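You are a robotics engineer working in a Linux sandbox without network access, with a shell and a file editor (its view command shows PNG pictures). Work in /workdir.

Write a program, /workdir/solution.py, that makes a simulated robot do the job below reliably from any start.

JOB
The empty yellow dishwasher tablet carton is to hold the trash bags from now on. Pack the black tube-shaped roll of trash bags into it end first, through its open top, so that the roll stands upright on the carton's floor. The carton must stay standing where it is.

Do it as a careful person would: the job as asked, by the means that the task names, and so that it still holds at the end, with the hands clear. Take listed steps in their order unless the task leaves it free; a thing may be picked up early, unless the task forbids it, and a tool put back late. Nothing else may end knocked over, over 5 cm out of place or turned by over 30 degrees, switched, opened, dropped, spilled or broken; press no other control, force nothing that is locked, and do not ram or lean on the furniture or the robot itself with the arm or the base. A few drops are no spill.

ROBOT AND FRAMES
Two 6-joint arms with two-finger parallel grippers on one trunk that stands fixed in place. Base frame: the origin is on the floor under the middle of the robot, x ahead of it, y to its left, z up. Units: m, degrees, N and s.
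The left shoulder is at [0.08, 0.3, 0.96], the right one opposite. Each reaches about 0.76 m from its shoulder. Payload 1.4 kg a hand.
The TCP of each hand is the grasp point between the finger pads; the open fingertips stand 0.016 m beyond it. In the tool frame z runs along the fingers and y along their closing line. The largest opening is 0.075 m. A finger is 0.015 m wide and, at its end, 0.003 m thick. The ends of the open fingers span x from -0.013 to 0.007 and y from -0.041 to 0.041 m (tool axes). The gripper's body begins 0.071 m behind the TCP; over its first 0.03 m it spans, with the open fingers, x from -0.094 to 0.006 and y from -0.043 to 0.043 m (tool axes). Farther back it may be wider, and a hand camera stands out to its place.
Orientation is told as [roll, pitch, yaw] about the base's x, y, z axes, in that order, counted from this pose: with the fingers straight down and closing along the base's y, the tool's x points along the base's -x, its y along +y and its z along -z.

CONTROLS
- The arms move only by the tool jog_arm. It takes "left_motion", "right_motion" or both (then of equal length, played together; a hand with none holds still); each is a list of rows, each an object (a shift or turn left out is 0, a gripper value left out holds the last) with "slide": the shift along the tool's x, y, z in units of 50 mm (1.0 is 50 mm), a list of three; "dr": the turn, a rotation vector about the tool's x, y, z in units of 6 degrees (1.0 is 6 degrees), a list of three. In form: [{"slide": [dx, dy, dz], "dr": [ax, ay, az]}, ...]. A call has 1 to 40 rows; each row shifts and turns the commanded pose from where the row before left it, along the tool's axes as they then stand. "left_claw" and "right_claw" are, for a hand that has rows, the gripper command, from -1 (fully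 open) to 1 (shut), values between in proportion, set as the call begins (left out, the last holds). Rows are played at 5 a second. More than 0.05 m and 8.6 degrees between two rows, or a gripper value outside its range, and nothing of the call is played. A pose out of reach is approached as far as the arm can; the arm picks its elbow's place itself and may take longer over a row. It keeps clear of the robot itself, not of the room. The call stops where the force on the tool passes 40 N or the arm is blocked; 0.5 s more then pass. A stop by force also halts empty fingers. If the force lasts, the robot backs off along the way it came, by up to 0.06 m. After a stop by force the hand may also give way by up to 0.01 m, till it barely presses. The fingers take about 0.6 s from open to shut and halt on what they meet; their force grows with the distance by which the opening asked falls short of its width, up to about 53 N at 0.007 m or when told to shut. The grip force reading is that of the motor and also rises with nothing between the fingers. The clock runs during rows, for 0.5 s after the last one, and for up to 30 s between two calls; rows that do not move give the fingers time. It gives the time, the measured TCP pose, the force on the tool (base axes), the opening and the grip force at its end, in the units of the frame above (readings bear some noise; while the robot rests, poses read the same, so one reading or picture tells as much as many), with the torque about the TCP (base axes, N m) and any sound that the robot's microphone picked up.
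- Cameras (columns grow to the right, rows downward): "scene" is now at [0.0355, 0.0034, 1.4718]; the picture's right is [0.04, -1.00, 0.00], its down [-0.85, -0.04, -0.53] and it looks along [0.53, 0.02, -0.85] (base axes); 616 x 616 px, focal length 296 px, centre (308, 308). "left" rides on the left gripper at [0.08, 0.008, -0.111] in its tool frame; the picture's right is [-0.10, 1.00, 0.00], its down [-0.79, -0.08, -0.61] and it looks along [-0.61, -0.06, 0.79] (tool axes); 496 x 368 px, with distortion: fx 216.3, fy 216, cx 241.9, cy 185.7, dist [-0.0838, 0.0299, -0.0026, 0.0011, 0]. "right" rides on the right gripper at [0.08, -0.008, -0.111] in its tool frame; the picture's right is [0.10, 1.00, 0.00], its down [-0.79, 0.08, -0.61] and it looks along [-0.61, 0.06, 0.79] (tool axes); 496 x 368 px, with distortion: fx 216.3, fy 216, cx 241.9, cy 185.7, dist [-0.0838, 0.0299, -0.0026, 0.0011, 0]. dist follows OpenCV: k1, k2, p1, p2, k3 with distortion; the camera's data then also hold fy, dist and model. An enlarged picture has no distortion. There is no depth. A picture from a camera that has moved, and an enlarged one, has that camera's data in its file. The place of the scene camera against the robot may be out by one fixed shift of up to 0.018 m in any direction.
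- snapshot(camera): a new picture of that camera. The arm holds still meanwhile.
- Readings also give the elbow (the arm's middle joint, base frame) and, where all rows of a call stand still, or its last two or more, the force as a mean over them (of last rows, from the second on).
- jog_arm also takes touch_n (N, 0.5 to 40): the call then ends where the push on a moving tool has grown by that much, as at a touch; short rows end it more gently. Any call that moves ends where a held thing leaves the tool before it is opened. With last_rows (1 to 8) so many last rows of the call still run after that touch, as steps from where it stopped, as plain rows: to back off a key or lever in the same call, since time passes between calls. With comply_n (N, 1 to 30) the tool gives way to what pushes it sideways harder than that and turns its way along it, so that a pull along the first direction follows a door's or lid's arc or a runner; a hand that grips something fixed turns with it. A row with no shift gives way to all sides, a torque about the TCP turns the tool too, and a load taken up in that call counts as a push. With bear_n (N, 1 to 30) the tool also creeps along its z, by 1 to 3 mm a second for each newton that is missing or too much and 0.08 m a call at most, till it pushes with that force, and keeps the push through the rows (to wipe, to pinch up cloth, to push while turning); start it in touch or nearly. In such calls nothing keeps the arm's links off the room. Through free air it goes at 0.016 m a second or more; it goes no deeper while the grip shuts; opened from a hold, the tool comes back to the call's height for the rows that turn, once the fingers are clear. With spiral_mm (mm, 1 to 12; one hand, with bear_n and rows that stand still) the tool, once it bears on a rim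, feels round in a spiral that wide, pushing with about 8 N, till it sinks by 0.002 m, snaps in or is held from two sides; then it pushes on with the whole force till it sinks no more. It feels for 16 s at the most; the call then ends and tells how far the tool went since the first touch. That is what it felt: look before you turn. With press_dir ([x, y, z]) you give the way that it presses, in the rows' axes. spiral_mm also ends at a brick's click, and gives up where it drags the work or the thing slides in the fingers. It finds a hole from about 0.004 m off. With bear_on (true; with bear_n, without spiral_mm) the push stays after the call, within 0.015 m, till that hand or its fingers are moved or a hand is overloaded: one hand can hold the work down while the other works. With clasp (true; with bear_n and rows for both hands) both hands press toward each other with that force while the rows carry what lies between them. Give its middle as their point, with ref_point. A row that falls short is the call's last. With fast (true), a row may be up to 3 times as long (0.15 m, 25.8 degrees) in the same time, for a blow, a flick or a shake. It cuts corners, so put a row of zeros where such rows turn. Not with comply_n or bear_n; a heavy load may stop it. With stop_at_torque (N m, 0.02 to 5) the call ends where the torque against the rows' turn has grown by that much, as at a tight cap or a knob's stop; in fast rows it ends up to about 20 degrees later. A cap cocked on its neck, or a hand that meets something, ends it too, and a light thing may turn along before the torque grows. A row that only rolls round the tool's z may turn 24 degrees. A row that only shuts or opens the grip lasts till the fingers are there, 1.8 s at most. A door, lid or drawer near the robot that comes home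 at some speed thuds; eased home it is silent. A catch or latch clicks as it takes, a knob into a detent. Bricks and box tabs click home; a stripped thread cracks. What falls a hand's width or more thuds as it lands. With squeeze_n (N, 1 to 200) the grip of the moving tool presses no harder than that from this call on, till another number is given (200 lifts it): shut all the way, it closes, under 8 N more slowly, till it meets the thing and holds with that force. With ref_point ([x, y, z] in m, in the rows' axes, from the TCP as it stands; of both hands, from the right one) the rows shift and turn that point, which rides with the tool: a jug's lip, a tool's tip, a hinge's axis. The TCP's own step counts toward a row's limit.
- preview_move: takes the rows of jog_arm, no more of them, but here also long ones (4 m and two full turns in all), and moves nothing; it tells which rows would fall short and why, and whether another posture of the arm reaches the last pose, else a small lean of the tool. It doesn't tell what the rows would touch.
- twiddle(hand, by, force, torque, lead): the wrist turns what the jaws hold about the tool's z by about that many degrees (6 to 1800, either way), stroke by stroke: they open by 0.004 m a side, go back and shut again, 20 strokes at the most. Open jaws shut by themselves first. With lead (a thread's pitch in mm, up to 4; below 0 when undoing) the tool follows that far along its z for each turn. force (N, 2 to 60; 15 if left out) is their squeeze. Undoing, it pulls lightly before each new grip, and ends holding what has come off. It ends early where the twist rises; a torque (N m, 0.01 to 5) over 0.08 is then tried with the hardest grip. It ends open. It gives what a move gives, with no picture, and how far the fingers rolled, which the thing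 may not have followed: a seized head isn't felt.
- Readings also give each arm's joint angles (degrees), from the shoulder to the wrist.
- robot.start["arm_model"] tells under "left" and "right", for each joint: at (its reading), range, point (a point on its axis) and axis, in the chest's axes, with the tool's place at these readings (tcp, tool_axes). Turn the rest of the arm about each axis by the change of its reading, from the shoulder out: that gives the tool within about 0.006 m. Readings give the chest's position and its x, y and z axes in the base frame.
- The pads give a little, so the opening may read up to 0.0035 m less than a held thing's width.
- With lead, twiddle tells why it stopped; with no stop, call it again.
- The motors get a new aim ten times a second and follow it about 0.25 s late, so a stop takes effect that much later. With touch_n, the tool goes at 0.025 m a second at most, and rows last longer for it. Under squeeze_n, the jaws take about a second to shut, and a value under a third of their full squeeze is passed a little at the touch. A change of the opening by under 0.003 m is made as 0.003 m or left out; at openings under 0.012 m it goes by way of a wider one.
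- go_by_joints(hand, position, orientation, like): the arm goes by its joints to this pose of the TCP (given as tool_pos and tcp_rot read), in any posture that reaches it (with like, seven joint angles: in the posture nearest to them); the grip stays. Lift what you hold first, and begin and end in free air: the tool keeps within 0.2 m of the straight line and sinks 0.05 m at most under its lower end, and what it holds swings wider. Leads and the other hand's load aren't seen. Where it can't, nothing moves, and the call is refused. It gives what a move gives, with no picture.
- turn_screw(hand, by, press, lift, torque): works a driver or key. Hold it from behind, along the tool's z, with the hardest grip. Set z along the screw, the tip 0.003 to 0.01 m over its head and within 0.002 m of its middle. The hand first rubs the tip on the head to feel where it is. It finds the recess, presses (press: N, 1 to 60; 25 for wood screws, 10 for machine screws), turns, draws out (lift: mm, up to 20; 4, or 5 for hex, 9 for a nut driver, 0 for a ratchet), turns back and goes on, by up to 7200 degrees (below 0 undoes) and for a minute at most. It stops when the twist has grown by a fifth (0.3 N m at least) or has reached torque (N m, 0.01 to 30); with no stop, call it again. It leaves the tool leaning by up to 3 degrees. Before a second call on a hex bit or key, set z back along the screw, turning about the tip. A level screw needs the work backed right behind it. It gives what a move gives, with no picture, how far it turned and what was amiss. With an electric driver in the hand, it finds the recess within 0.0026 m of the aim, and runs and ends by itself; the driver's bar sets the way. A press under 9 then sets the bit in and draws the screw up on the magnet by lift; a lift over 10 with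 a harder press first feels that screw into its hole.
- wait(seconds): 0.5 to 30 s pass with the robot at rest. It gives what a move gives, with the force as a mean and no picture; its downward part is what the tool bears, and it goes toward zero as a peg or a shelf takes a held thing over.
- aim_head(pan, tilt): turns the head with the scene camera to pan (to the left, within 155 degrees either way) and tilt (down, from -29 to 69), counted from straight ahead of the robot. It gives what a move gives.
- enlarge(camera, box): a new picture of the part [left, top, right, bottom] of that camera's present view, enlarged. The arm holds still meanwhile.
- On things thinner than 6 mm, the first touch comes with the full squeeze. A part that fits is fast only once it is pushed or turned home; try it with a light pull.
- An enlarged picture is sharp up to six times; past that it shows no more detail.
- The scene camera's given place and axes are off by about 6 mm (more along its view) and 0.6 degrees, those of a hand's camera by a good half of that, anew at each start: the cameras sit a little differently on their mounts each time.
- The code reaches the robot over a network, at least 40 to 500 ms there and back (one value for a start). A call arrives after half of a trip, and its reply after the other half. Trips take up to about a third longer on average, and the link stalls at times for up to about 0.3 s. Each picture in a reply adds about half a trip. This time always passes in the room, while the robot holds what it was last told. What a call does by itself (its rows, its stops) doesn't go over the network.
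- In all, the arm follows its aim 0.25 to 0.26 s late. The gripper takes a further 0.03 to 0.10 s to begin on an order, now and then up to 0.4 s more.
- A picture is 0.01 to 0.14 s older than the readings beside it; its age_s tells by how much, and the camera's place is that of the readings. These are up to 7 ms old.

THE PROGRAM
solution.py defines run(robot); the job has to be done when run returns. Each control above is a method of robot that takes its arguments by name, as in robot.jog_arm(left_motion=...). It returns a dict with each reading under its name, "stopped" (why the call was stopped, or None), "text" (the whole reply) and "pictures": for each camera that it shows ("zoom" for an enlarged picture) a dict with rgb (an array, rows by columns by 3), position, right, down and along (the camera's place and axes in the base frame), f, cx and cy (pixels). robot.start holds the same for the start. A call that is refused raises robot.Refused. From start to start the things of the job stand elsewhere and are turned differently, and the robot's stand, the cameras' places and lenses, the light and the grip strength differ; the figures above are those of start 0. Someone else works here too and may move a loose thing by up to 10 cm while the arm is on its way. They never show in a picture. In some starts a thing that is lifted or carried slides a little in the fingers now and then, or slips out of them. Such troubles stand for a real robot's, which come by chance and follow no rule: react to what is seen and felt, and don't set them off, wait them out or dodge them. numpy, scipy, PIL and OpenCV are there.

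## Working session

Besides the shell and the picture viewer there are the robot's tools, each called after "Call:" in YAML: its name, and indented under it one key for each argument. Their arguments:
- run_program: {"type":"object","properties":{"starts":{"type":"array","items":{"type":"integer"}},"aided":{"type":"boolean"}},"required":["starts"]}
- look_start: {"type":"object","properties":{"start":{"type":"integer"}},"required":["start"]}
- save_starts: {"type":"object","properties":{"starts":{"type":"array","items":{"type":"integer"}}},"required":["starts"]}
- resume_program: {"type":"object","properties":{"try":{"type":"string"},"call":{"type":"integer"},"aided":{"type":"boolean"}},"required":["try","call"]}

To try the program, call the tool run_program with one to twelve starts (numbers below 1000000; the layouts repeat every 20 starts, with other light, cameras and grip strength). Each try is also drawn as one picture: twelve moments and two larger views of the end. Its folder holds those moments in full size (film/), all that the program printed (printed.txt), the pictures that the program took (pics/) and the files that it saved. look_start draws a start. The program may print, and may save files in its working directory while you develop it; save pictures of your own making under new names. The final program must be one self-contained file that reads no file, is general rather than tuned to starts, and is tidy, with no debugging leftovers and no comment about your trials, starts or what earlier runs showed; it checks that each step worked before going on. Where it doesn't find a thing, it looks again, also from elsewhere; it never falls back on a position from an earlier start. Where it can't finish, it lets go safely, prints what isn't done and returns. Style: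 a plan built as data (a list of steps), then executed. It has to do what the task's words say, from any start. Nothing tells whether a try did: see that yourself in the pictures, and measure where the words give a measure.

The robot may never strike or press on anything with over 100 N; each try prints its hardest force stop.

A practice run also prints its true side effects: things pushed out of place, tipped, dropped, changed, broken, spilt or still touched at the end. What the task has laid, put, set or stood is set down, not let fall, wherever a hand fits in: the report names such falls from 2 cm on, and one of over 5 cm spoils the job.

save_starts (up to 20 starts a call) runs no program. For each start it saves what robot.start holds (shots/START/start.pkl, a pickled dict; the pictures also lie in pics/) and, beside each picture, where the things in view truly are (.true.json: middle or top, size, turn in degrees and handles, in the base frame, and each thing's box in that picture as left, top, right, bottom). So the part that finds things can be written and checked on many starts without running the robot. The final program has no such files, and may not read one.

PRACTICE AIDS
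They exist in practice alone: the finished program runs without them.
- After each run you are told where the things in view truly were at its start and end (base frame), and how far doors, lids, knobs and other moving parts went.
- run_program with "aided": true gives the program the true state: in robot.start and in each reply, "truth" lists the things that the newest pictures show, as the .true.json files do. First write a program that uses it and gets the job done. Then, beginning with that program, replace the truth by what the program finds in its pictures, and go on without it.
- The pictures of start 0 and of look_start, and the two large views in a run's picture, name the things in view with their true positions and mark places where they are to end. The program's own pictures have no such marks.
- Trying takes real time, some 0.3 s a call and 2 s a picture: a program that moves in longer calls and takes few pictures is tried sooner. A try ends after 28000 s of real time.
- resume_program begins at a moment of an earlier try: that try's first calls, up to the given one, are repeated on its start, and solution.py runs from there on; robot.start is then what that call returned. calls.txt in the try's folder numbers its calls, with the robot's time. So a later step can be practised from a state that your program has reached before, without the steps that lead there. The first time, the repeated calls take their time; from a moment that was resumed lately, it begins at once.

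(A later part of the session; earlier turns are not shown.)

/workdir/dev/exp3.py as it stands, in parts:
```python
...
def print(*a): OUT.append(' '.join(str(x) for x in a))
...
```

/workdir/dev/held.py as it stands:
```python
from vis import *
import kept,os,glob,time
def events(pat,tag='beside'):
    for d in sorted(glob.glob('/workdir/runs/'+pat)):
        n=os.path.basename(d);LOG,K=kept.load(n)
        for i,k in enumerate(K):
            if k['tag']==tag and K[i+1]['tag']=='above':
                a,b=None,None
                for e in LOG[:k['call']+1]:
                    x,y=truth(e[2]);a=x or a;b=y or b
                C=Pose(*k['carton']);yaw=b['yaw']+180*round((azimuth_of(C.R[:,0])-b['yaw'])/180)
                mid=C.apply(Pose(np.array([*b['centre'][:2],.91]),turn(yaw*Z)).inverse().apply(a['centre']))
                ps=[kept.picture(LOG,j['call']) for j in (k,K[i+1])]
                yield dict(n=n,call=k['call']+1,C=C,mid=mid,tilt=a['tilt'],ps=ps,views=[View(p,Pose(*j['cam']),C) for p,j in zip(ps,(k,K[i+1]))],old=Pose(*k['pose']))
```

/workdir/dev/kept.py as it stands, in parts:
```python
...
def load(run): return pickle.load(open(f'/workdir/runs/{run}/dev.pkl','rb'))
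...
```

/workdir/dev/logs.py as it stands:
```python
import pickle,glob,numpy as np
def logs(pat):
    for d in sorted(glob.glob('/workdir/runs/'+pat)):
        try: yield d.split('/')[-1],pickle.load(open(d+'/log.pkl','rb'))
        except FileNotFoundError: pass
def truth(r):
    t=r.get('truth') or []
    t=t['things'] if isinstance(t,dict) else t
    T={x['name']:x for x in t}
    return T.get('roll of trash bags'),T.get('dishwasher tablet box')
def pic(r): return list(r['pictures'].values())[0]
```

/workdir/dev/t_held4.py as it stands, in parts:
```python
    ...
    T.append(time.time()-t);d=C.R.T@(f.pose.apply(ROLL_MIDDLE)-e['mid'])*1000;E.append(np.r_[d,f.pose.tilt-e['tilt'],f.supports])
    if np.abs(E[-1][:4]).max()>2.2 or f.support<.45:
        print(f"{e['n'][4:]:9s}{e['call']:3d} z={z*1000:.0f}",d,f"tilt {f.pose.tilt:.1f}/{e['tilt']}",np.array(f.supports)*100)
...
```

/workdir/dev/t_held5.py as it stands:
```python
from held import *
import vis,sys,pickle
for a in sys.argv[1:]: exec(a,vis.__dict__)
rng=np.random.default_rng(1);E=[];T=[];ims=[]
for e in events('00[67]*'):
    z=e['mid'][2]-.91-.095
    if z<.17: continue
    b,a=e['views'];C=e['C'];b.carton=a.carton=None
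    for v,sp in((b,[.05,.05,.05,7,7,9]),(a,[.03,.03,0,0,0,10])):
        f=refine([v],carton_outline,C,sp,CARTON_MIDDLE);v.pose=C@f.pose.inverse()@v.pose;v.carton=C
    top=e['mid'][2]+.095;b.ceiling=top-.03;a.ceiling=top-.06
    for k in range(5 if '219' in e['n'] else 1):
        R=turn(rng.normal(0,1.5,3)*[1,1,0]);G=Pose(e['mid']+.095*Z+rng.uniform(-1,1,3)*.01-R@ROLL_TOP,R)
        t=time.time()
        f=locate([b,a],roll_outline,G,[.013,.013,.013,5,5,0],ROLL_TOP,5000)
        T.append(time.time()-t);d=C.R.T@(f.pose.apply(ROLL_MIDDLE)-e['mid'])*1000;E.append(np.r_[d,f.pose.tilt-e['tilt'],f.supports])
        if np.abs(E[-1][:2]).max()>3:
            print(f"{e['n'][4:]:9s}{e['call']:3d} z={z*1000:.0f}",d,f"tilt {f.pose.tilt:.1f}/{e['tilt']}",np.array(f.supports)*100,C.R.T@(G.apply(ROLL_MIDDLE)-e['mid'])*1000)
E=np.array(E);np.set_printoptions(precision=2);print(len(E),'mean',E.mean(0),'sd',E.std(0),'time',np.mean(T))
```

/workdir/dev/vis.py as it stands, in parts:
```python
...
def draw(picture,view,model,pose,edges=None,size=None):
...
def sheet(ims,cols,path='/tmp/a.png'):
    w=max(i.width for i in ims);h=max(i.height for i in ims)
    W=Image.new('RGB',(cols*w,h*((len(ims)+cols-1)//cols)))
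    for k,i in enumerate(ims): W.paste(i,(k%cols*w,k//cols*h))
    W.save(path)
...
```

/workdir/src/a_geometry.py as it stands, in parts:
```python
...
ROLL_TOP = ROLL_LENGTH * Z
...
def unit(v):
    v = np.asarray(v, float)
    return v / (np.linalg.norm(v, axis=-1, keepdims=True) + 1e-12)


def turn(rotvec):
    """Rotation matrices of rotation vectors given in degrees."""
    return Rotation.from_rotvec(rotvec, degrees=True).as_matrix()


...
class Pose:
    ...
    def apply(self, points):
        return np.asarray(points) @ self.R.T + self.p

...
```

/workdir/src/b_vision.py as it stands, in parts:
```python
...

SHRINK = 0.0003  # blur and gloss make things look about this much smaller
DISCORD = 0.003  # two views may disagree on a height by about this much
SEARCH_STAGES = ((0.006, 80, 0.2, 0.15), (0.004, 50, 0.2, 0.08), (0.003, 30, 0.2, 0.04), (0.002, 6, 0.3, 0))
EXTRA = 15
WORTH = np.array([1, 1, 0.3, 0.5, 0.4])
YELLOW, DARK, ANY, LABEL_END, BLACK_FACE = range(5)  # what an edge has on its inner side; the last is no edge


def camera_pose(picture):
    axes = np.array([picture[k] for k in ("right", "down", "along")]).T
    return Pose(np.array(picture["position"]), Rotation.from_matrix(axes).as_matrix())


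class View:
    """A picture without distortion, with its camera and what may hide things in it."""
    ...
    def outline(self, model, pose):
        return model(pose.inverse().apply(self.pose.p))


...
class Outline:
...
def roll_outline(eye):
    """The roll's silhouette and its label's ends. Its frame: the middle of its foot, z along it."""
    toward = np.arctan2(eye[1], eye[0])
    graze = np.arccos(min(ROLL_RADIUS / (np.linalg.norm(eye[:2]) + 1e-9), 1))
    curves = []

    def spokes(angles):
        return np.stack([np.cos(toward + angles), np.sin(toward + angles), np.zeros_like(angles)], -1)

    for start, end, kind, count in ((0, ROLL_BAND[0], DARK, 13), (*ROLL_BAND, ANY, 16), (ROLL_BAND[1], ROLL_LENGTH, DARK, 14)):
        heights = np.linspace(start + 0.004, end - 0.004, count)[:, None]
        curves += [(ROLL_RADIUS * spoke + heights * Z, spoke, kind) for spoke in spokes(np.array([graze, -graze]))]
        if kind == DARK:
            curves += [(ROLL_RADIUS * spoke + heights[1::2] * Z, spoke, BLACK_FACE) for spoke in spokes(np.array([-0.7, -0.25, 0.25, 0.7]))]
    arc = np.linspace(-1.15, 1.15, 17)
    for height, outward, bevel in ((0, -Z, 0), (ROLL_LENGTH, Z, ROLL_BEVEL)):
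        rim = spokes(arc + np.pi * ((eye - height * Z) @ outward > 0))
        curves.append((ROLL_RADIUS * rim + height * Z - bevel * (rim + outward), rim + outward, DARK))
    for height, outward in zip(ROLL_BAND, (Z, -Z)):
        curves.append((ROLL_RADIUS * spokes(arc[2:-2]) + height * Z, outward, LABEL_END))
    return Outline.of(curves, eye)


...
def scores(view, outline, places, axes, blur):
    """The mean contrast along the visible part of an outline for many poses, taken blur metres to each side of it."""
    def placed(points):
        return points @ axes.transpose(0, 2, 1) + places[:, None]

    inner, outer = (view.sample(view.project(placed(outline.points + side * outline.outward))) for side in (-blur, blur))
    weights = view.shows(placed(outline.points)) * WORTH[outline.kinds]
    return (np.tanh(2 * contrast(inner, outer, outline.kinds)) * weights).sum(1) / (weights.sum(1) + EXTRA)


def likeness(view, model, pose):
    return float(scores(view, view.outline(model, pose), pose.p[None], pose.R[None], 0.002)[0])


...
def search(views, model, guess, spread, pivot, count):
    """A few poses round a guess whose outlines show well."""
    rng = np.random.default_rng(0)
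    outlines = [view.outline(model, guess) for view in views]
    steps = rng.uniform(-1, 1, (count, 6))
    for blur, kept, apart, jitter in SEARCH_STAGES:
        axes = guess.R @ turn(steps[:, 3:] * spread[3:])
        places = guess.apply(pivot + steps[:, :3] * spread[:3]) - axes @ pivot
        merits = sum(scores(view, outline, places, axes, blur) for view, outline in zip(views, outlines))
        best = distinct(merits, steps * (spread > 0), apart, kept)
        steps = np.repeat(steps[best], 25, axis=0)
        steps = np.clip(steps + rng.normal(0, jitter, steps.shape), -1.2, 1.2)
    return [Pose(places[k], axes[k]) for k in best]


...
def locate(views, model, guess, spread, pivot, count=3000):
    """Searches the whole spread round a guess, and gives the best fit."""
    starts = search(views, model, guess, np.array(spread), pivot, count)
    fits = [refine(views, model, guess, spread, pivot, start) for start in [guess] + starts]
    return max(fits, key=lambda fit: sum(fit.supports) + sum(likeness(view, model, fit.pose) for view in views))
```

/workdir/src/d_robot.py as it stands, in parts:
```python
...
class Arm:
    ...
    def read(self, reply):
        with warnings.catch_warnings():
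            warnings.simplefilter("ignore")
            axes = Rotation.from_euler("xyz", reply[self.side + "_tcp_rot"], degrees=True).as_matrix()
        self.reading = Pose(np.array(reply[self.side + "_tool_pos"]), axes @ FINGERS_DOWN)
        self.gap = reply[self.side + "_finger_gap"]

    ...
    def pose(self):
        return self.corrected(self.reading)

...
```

View /tmp/a.png

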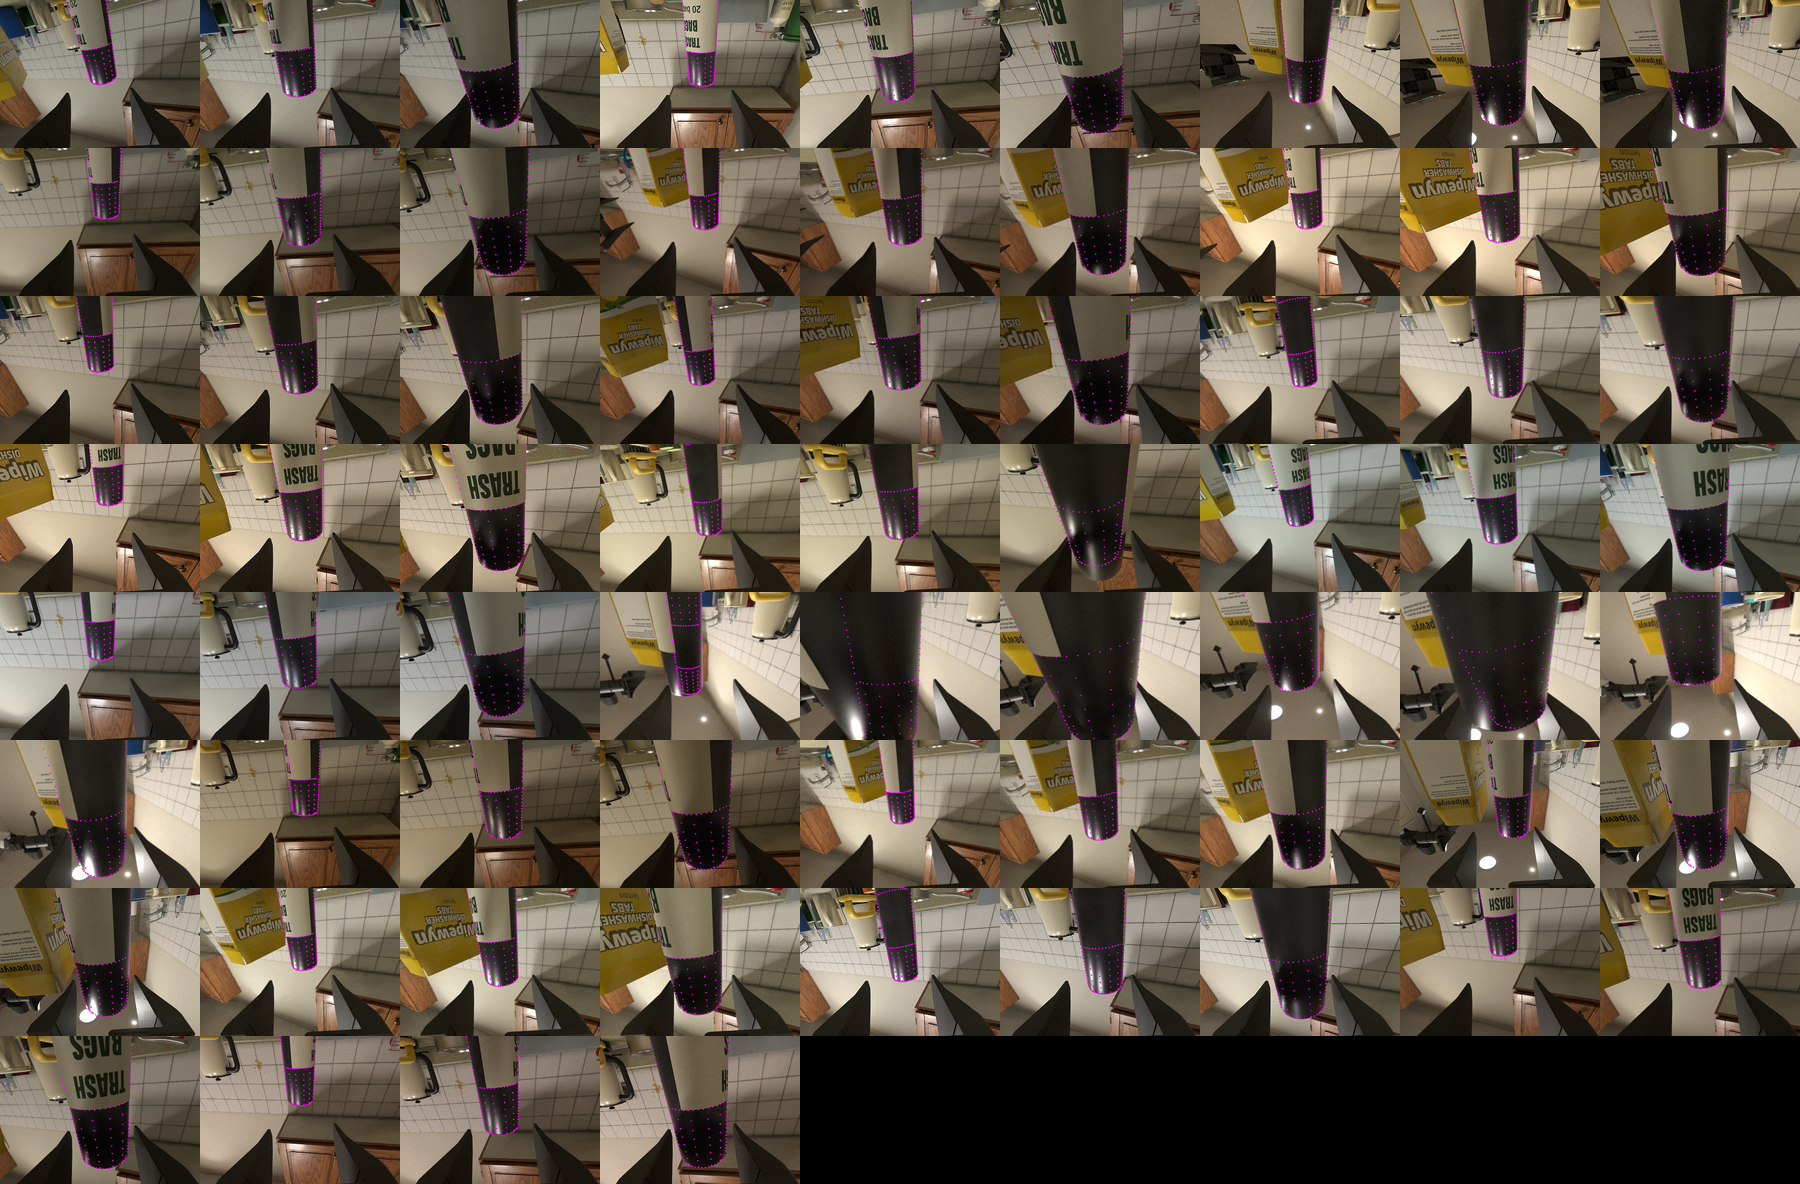

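```bash
cd /workdir/dev; cat > fix_ref.py <<'E'
from vis import *
import pickle
R=pickle.load(open('/tmp/ahead.pkl','rb'));ims=[]
for i in (32,39,40,43):
    r=R[i];v=View(r['p'],Pose(*r['cam']),Pose(*r['carton']));G=Pose(*r['ref']);fits=[]
    los=unit(G.apply(ROLL_TOP)-v.pose.p)
    for d in (0,-.02,-.04,-.06):
        fits.append(locate([v],roll_outline,Pose(G.apply(ROLL_TOP)+d*los-ROLL_TOP,np.eye(3)),[.02]*3+[8,8,0],ROLL_TOP,6000))
    print([(round(f.support,2),round(likeness(v,roll_outline,f.pose),2)) for f in fits])
    f=max(fits,key=lambda f:f.support+likeness(v,roll_outline,f.pose));r['ref']=(f.pose.p,f.pose.R);r['sup']=f.support
    ims.append(draw(r['p'],v,roll_outline,f.pose,size=400))
pickle.dump(R,open('/workdir/dev/ahead.pkl','wb'));sheet(ims,4)
E
python fix_ref.py
cat > t_ahead.py <<'E'
from vis import *
import pickle,vis,sys,time
for a in sys.argv[1:]: exec(a,vis.__dict__)
R=pickle.load(open('/workdir/dev/ahead.pkl','rb'));rng=np.random.default_rng(0);bad=n=0;T=[];good=[]
for i,r in enumerate(R):
    if i in (40,41,43): continue
    v=View(r['p'],Pose(*r['cam']),Pose(*r['carton']));ref=Pose(*r['ref']);top=ref.apply(ROLL_TOP);far=np.linalg.norm((top-v.pose.p)[:2])>.145
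    for k in range(2 if far else 1):
        A=turn(rng.uniform(-1,1,3)*[1,1,0]*(5 if far else 2))@ref.R;G=Pose(top+rng.uniform(-1,1,3)*(.03 if far else .007)-A@ROLL_TOP,A)
        t=time.time();f=locate([v],roll_outline,G,[.04]*3+[7,7,0] if far else [.01]*3+[2.5,2.5,0],ROLL_TOP,globals().get('COUNT',6000) if far else 2000);T.append(time.time()-t)
        d=(f.pose.apply(ROLL_TOP)-top)*1000;n+=1
        if np.linalg.norm(d)>4: bad+=1;print(i,r['n'],far,d,f"{f.support:.2f} ref {r['sup']:.2f}")
        else: good.append(f.support)
print(bad,'of',n,'time',np.mean(T),'good support',np.sort(good)[:6]*100)
E
python t_ahead.py
```

```text
[(np.float64(0.56), 0.42), (np.float64(0.7), 0.42), (np.float64(0.7), 0.43), (np.float64(0.58), 0.41)]
[(np.float64(0.55), 0.52), (np.float64(0.56), 0.51), (np.float64(0.51), 0.5), (np.float64(0.85), 0.44)]
[(np.float64(0.57), 0.5), (np.float64(0.53), 0.5), (np.float64(0.62), 0.47), (np.float64(0.77), 0.41)]
[(np.float64(0.47), 0.45), (np.float64(0.88), 0.5), (np.float64(0.88), 0.5), (np.float64(0.88), 0.5)]
25 007_start214 True [ -1.3   0.8 -10.9] 0.60 ref 0.87
25 007_start214 True [ -0.8   1.2 -35.8] 0.53 ref 0.87
31 007_start217 True [ 20.2  -8.  -42.3] 0.59 ref 0.89
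59 008_start314 True [  0.    0.3 -39.3] 0.62 ref 0.84
59 008_start314 True [  1.1  -0.9 -42.9] 0.58 ref 0.84
5 of 103 time 0.502742313644261 good support [59.2 70.7 70.8 75.6 76.5 77.6]
```

View /tmp/a.png

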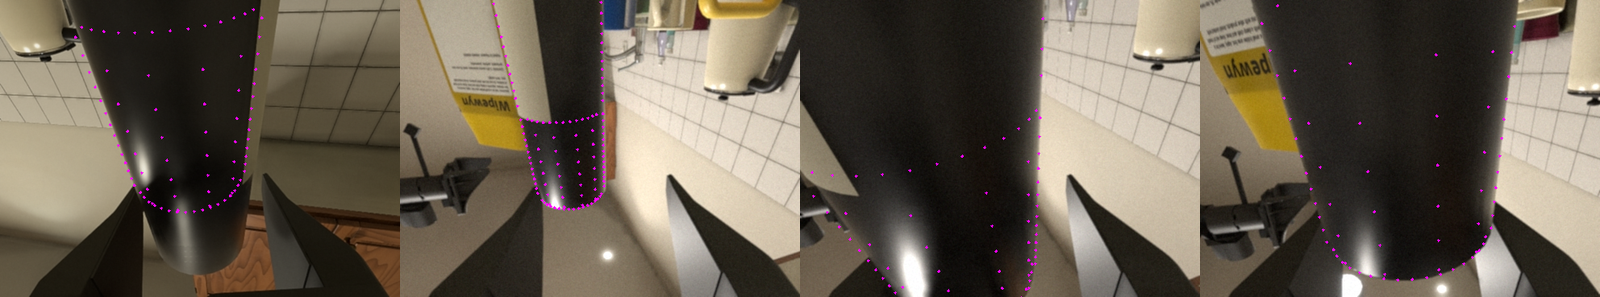

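```bash
cd /workdir && python - <<'E'
s=open('/workdir/src/b_vision.py').read()
s=s.replace('np.tanh(2 * contrast','np.tanh(GAIN * contrast').replace('EXTRA = 15','EXTRA = 15\nGAIN = 2\nARC = 17')
s=s.replace('''    arc = np.linspace(-1.15, 1.15, 17)
''','').replace('spokes(arc + np.pi','spokes(np.linspace(-1.2, 1.2, ARC) + np.pi').replace('spokes(arc[2:-2])','spokes(np.linspace(-0.9, 0.9, 13))')
open('/workdir/src/b_vision.py','w').write(s)
E
cd dev; sed -i 's/if i in (40,41,43): continue/if i in (32,40,41,43): continue/; s/for k in range(2 if far else 1):/for k in range((8 if i in (6,24,25,30,31,39,58,59) else 1) if far else 1):/' t_ahead.py
run(){ echo "== $*"; python t_ahead.py "$@" | awk '{c[$1]++; l=$0} END{for(k in c) printf "%s:%d ",k,c[k]; print ""; print l}'; }
(run GAIN=2 ARC=17; run GAIN=5 ARC=17; run GAIN=5 ARC=33 'SEARCH_STAGES=((0.005,80,.2,.12),(0.003,60,.2,.06),(0.002,40,.2,.03),(0.001,8,.25,0))') > /tmp/o1 & (run GAIN=2 ARC=33; run GAIN=5 ARC=33; run GAIN=4 ARC=33 EXTRA=40) > /tmp/o2; wait; cat /tmp/o1 /tmp/o2
```

```text
== GAIN=2 ARC=17
21:1 24:3 25:5 30:3 31:2 58:2 59:6 
21 of 119 time 0.543232108364586 good support [69.7 70.1 71.8 71.8 72.3 74.8]
== GAIN=5 ARC=17
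24:7 25:6 30:7 31:6 40:1 58:8 59:6 
40 of 119 time 0.5365618337102297 good support [69.8 74.8 75.6 76.5 77.3 77.9]
== GAIN=5 ARC=33 SEARCH_STAGES=((0.005,80,.2,.12),(0.003,60,.2,.06),(0.002,40,.2,.03),(0.001,8,.25,0))
6:2 10:1 23:1 24:5 25:3 30:2 31:1 45:1 58:5 59:3 
23 of 119 time 0.6273359050269888 good support [71.6 73.  73.3 73.8 74.5 75.7]
== GAIN=2 ARC=33
6:1 10:1 12:1 24:2 25:2 30:2 58:2 59:2 
12 of 119 time 0.6434171560431728 good support [73.5 74.5 74.9 75.4 75.4 75.7]
== GAIN=5 ARC=33
6:1 9:1 10:1 24:6 25:5 30:4 31:5 39:2 45:1 47:1 58:8 59:5 
39 of 119 time 0.5949398048785555 good support [74.5 75.4 75.9 75.9 76.2 76.2]
== GAIN=4 ARC=33 EXTRA=40
10:1 18:1 24:2 25:3 30:3 31:1 39:1 45:1 58:2 59:4 
18 of 119 time 0.5662844822186381 good support [73.4 73.5 74.  74.5 74.5 74.8]
```

```bash
cd /workdir/dev; cat > t_ahead2.py <<'E'
from vis import *
import pickle,vis,sys,time
for a in sys.argv[1:]: exec(a,vis.__dict__)
R=pickle.load(open('/workdir/dev/ahead.pkl','rb'));rng=np.random.default_rng(0);ims=[]
for i in (6,10,12,24,25,30,58,59):
    r=R[i];v=View(r['p'],Pose(*r['cam']),Pose(*r['carton']));ref=Pose(*r['ref']);top=ref.apply(ROLL_TOP)
    for k in range(10):
        A=turn(rng.uniform(-1,1,3)*[1,1,0]*5)@ref.R;G=Pose(top+rng.uniform(-1,1,3)*.03-A@ROLL_TOP,A)
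        f=locate([v],roll_outline,G,[.04]*3+[7,7,0],ROLL_TOP,6000);d=(f.pose.apply(ROLL_TOP)-top)*1000
        if np.linalg.norm(d)>4:
            print(i,d,f"{f.support:.2f} ref {r['sup']:.2f}",[[int(100*scores(v,v.outline(roll_outline,q),q.p[None],q.R[None],b)[0]) for b in(.006,.004,.002,.001)] for q in(f.pose,ref)])
            ims.append(draw(r['p'],v,roll_outline,f.pose,size=400));break
sheet(ims,4)
E
python t_ahead2.py ARC=33
```

```text
10 [-3.5  0.3 20.1] 0.60 ref 0.94 [[40, 44, 41, 35], [40, 43, 41, 40]]
24 [-4.5  1.7 -3.9] 0.81 ref 0.68 [[52, 55, 53, 51], [51, 52, 51, 47]]
25 [ -2.    1.9 -34.1] 0.47 ref 0.87 [[50, 49, 42, 35], [49, 54, 55, 52]]
30 [  1.5  -0.6 -28.6] 0.56 ref 0.88 [[48, 44, 40, 36], [47, 49, 48, 45]]
58 [-2.8  0.9 -3.5] 0.87 ref 0.76 [[51, 55, 54, 56], [51, 54, 54, 53]]
59 [  0.    0.6 -37.4] 0.51 ref 0.84 [[52, 49, 45, 38], [49, 55, 52, 49]]
```

View /tmp/a.png

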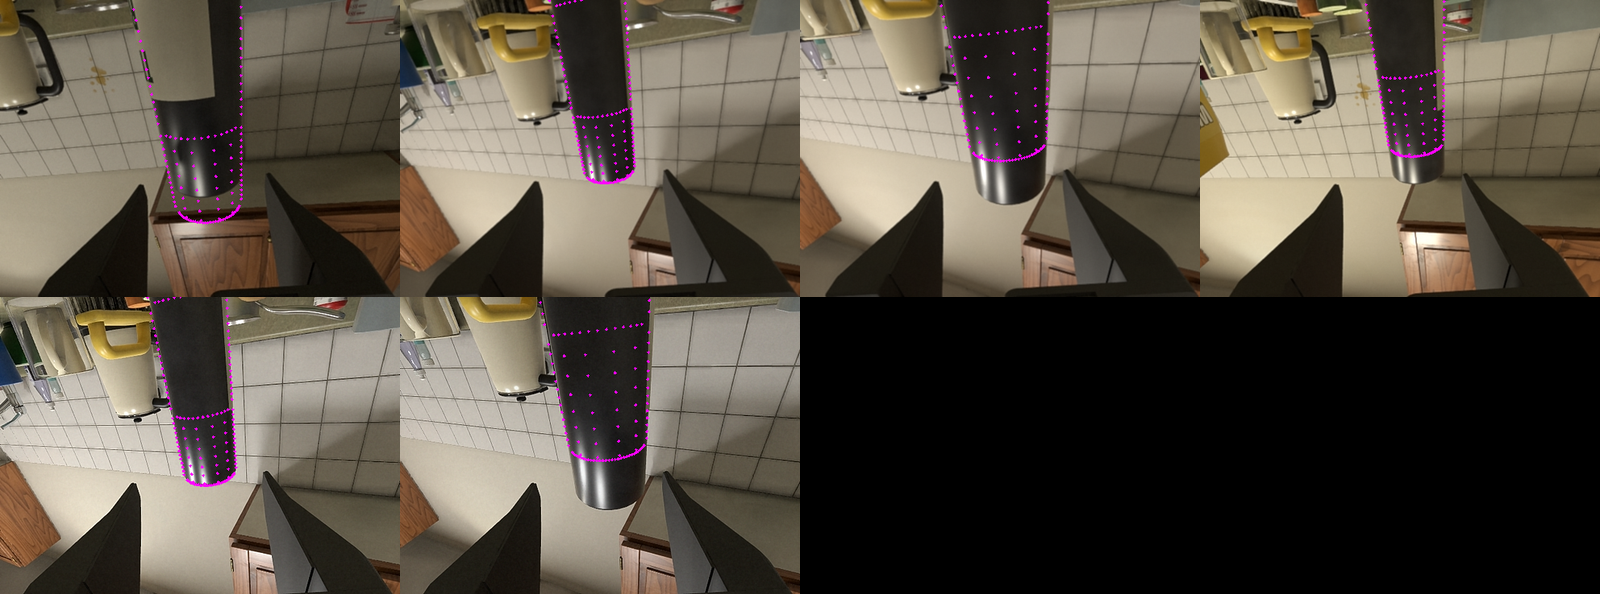

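```bash
cd /workdir && python - <<'E'
s=open('/workdir/src/b_vision.py').read()
s=s.replace('''        places = guess.apply(pivot + steps[:, :3] * spread[:3]) - axes @ pivot
        merits''','''        places = guess.apply(pivot) + np.einsum("nij,nj->ni", axes, steps[:, :3] * spread[:3] - pivot)
        merits''')
s=s.replace('''        steps = np.clip(steps + rng.normal(0, jitter, steps.shape), -1.2, 1.2)
    return [Pose''','''        steps = np.clip(steps + rng.normal(0, jitter, steps.shape), -1.2, 1.2)
        steps[::3, 2] = rng.uniform(-1, 1, len(steps[::3]))  # long edges tell nothing of a shift along them
    return [Pose''')
open('/workdir/src/b_vision.py','w').write(s)
E
cd dev; sed -i 's/np.linalg.norm(d)>4/np.linalg.norm(d)>7/' t_ahead.py
run(){ echo "== $*"; python t_ahead.py "$@" | awk '{c[$1]++; l=$0} END{for(k in c) printf "%s:%d ",k,c[k]; print ""; print l}'; }
S='SEARCH_STAGES=((0.005,80,.2,.15),(0.003,60,.2,.08),(0.002,40,.2,.04),(0.0015,30,.2,.02),(0.001,6,.3,0))'
(run GAIN=2 ARC=17; run GAIN=2 ARC=25 $S;  run GAIN=2 ARC=17 $S) > /tmp/o1 & (run GAIN=2 ARC=25; run GAIN=3 ARC=25 $S; run GAIN=1.5 ARC=25 $S) > /tmp/o2; wait; cat /tmp/o1 /tmp/o2
```

```text
== GAIN=2 ARC=17
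15:1 25:4 30:3 31:2 59:6 
15 of 119 time 0.5520182878029447 good support [70.3 70.7 70.8 71.5 71.8 73. ]
== GAIN=2 ARC=25 SEARCH_STAGES=((0.005,80,.2,.15),(0.003,60,.2,.08),(0.002,40,.2,.04),(0.0015,30,.2,.02),(0.001,6,.3,0))
0:1 
0 of 119 time 0.6540750615737018 good support [71.5 71.9 71.9 71.9 71.9 72.4]
== GAIN=2 ARC=17 SEARCH_STAGES=((0.005,80,.2,.15),(0.003,60,.2,.08),(0.002,40,.2,.04),(0.0015,30,.2,.02),(0.001,6,.3,0))
6:1 25:1 30:2 59:3 
6 of 119 time 0.6204036904984161 good support [69.7 70.1 70.7 71.4 71.6 71.8]
== GAIN=2 ARC=25
5:1 30:1 59:4 
5 of 119 time 0.5722439830042735 good support [71.5 71.9 72.4 72.8 72.8 73.5]
== GAIN=3 ARC=25 SEARCH_STAGES=((0.005,80,.2,.15),(0.003,60,.2,.08),(0.002,40,.2,.04),(0.0015,30,.2,.02),(0.001,6,.3,0))
0:1 
0 of 119 time 0.6637639037701262 good support [71.9 71.9 71.9 71.9 72.4 73.3]
== GAIN=1.5 ARC=25 SEARCH_STAGES=((0.005,80,.2,.15),(0.003,60,.2,.08),(0.002,40,.2,.04),(0.0015,30,.2,.02),(0.001,6,.3,0))
1:1 30:1 
1 of 119 time 0.6627801907162706 good support [71.8 71.9 71.9 72.1 72.4 72.8]
```

```bash
cd /workdir && python - <<'E'
import re
s=open('/workdir/src/b_vision.py').read()
head=s[s.index('SHRINK = '):s.index('def camera_pose')]
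s=s.replace(head,'''YELLOW, DARK, ANY, LABEL_END, BLACK_FACE = range(5)  # what an edge has on its inner side; the last is no edge
WORTH = np.array([1, 1, 0.3, 0.5, 0.4])  # of a point of each kind
SHRINK = 0.0003  # blur and gloss make things look about this much smaller
DISCORD = 0.003  # two views may disagree on a height by about this much
SEARCH_STAGES = [  # blur, poses kept, how far apart they lie, jitter for the next stage
    (0.005, 80, 0.2, 0.15), (0.003, 60, 0.2, 0.08), (0.002, 40, 0.2, 0.04), (0.0015, 30, 0.2, 0.02), (0.001, 6, 0.3, 0)]


''').replace('GAIN','2.5').replace('EXTRA','15').replace('1.2, ARC)','1.2, 25)')
open('/workdir/src/b_vision.py','w').write(s)
E
cd dev; sed -i 's/>2.2 or f.support<.45/>2.5 or f.support<.45/' t_held4.py; (python t_held5.py > /tmp/o1 &  python t_held4.py > /tmp/o2; wait); cat /tmp/o1; echo; cat /tmp/o2; grep -h " end \[" ../runs/008*/out.txt;  grep -h " roll \[" ../runs/008*/out.txt | awk '{print $(NF-1), $NF}' | sort | uniq | tr '\n' ';'
```

```text
75 mean [ 0.62  0.22 -1.   -0.05  0.64  0.83] sd [0.46 0.7  0.67 0.48 0.06 0.07] time 1.2345524946848552

start217  57 z=155 [0.4 3.  0.3] tilt 0.8/2 [74.1 69. ]
71 mean [ 0.47  0.2  -0.61 -0.21  0.66  0.82] sd [0.55 0.88 0.78 0.52 0.1  0.1 ] time 0.8417010240151849
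121 135.8 end [-18.1   0.8   1.7] [-0.6  0.2] [0.80 0.98] [0.63 0.76]
 61  93.7 end [-15.7  -2.8   1.3] [-0.6  0.6] [0.70 0.81] [0.65 0.64]
 64  85.0 end [-13.   -1.6   0.1] [-0.2  0.2] [0.80 0.89] [0.57 0.54]
 68  76.4 end [ 9.1 -3.6  1.3] [0.5 0.5] [0.77 0.78] [0.63 0.62]
 76  87.2 end [-18.9   1.6   0.4] [-0.4 -0.4] [0.83 0.87] [0.60 0.59]
 65  96.5 end [ 4.9 -1.9  2. ] [1.1 0.4] [0.83 0.91] [0.57 0.63]
 59  77.7 end [-9.4  2.8  1.5] [0.9 0.2] [0.70 0.83] [0.57 0.61]
0.16 0.32;0.17 0.29;0.18 0.33;0.20 0.32;0.25 0.34;0.26 0.32;0.27 0.13;0.27 0.31;0.27 0.53;0.28 0.32;0.29 0.19;0.29 0.31;0.29 0.32;0.29 0.33;0.29 0.36;0.32 0.20;0.32 0.32;0.32 0.53;0.34 0.31;0.34 0.33;0.36 0.32;0.36 0.33;0.40 0.33;0.66 0.61;0.68 0.61;0.68 0.62;0.68 0.65;0.69 0.63;0.69 0.66;0.70 0.56;0.71 0.63;0.71 0.64;0.72 0.64;0.72 0.66;0.73 0.60;0.73 0.62;0.73 0.64;0.73 0.66;0.74 0.66;0.75 0.64;0.75 0.65;0.77 0.60;0.77 0.65;0.82 0.66;0.82 0.67;0.83 0.65;0.83 0.66;0.84 0.67;0.87 0.66;0.87 0.67;0.88 0.65;0.88 0.67;0.90 0.58;0.92 0.58;0.93 0.58;
```

```bash
cd /workdir && ls -la && wc -l src/*.py && cat src/a_geometry.py
```

```text
total 88
drwxr-xr-x  8 agent agent  4096 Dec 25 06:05 .
drwxr-xr-x 22 root  root   4096 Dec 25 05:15 ..
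-rwxr-xr-x  1 agent agent   193 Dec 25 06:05 build.sh
drwxr-xr-x  2 agent agent  4096 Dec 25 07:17 dev
drwxr-xr-x  2 agent agent  4096 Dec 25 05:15 pics
drwxr-xr-x 38 agent agent  4096 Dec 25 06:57 runs
drwxr-xr-x 22 agent agent  4096 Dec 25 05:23 shots
-rw-r--r--  1 agent agent 52230 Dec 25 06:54 solution.py
drwxr-xr-x  2 agent agent  4096 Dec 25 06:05 src
drwxr-xr-x  3 agent agent  4096 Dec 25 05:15 start0
  132 src/a_geometry.py
  265 src/b_vision.py
   55 src/c_find.py
  158 src/d_robot.py
  458 src/e_job.py
 1068 total
import warnings
from dataclasses import dataclass
from typing import Callable

import cv2
import numpy as np
from scipy.optimize import least_squares
from scipy.spatial.transform import Rotation

# Known sizes, in metres.
COUNTER_Z = 0.91
CARTON_BODY = np.array([0.073, 0.034])  # half length and half width
CARTON_RIM = np.array([0.069, 0.0315])
CARTON_EDGES = {  # from and to in mm, and points on it; mirrored for the other faces
    "side rim": ((-58, 31.5, 175), (58, 31.5, 175), 23),
    "end rim": ((69.1, -20, 174.6), (69.1, 20, 174.6), 8),
    "side foot": ((-65, 34, 0), (65, 34, 0), 26),
    "end foot": ((73.2, -26, 0), (73.2, 26, 0), 10),
    "side flap": ((70.3, 31.4, 150), (66, 29.4, 172), 8),
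    "end flap": ((70.4, 31.7, 150), (67.7, 27.9, 172), 8),
    "corner": ((72.9, 33.7, 10), (72.8, 33.6, 138), 26),
    "panel top": ((73, -22, 129), (73, 22, 129), 8),
    "panel edge": ((73, 30, 15), (73, 30, 125), 22),
}
CARTON_HEIGHT = 0.175
CARTON_FLOOR = 0.003
ROLL_RADIUS = 0.0258
ROLL_LENGTH = 0.19
ROLL_BEVEL = 0.0012
ROLL_BAND = (0.057, 0.127)  # the label lies between these heights, the rest is black

X, Y, Z = np.eye(3)
CARTON_MIDDLE = 0.12 * Z
ROLL_MIDDLE = ROLL_LENGTH / 2 * Z
ROLL_TOP = ROLL_LENGTH * Z
FINGERS_DOWN = np.diag([-1.0, 1.0, -1.0])
FINGER_EDGES = [  # of one open finger, in the tool frame: from, to, points on it, way out
    ([0.0057, 0.0401, 0.0152], [0.0058, 0.0448, -0.0110], 8, Y),
    ([0.0058, 0.0448, -0.0110], [0.0059, 0.0610, -0.0497], 12, Y),
    ([-0.0126, 0.0375, 0.0084], [-0.0918, 0.0377, -0.0944], 14, -Y),
    ([0.0057, 0.0376, 0.0152], [0.0057, 0.0404, 0.0152], 3, Z),
]
FINGER_BOX = [70, 5, 410, 257]  # the part of a hand camera's picture that holds the fingers and what is between them
FINGER_UNDERSIDE = 0.007
HAND_FOOTPRINT = np.array([[0, side * np.interp(z, [-0.06, 0.016], [0.065, 0.042]), z]
                           for z in np.arange(0.016, -0.3, -0.01) for side in (-1, 0, 1)])

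# How the job is done.
TOP_IN_HAND = np.array([-0.02, 0, -0.002])  # the middle of the roll's top, in the tool frame
STAND_OFFS = (0.12, 0.055, 0)  # where the hand stops to look on its way to the roll
REST_RADIUS = 0.26
TRAVEL_Z = 1.24
CARRY_Z = 1.285
CARRY_RADIUS = 0.58
LOADED_SAG = 0.025
WATCH_Z = 1.14
WATCH_DISTANCE = 0.28
WATCH_ANGLES = (75, 60, 90, 45, 30)  # between the views of the head and of the watching hand
LOOKOUTS = [(3, 46, 0), (22, 42, 40), (-18, 42, 40), (3, 58, 20)]  # head pan, head tilt, hands swung aside
PLANAR = [0.03, 0.03, 0, 0, 0, 10]  # how far a thing that stays on the counter may shift and turn
STILL = {"slide": [0, 0, 0]}
ROUNDS = 6
RETRIES = 3


# ---------------------------------------------------------------- geometry

def unit(v):
    v = np.asarray(v, float)
    return v / (np.linalg.norm(v, axis=-1, keepdims=True) + 1e-12)


def turn(rotvec):
    """Rotation matrices of rotation vectors given in degrees."""
    return Rotation.from_rotvec(rotvec, degrees=True).as_matrix()


def rotvec_of(matrix):
    return Rotation.from_matrix(matrix).as_rotvec(degrees=True)


def turn_onto(a, b):
    """The smallest rotation that takes the direction a to the direction b."""
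    normal = np.cross(a, b)
    return turn(unit(normal) * np.degrees(np.arctan2(np.linalg.norm(normal), a @ b)))


def heading(azimuth):
    return turn(azimuth * Z) @ X


def azimuth_of(v):
    return float(np.degrees(np.arctan2(v[1], v[0])))


def tool_axes(azimuth, dip=0.0, twist=0.0):
    """The tool's axes with the fingers pointing along an azimuth, dipped below level."""
    return turn(azimuth * Z) @ turn((dip - 90) * Y) @ FINGERS_DOWN @ turn(twist * Z)


@dataclass
class Pose:
    p: np.ndarray
    R: np.ndarray

    def __matmul__(self, other):
        return Pose(self.p + self.R @ other.p, self.R @ other.R)

    def inverse(self):
        return Pose(-self.R.T @ self.p, self.R.T)

    def apply(self, points):
        return np.asarray(points) @ self.R.T + self.p

    def shifted(self, by):
        return Pose(self.p + by, self.R)

    @property
    def axis(self):
        return self.R[:, 2]

    @property
    def tilt(self):
        return float(np.degrees(np.arccos(np.clip(self.R[2, 2], -1, 1))))


def backed(pose, distance):
    return pose.shifted(-distance * pose.axis)


def at_height(pose, z):
    return Pose(np.r_[pose.p[:2], z], pose.R)
```

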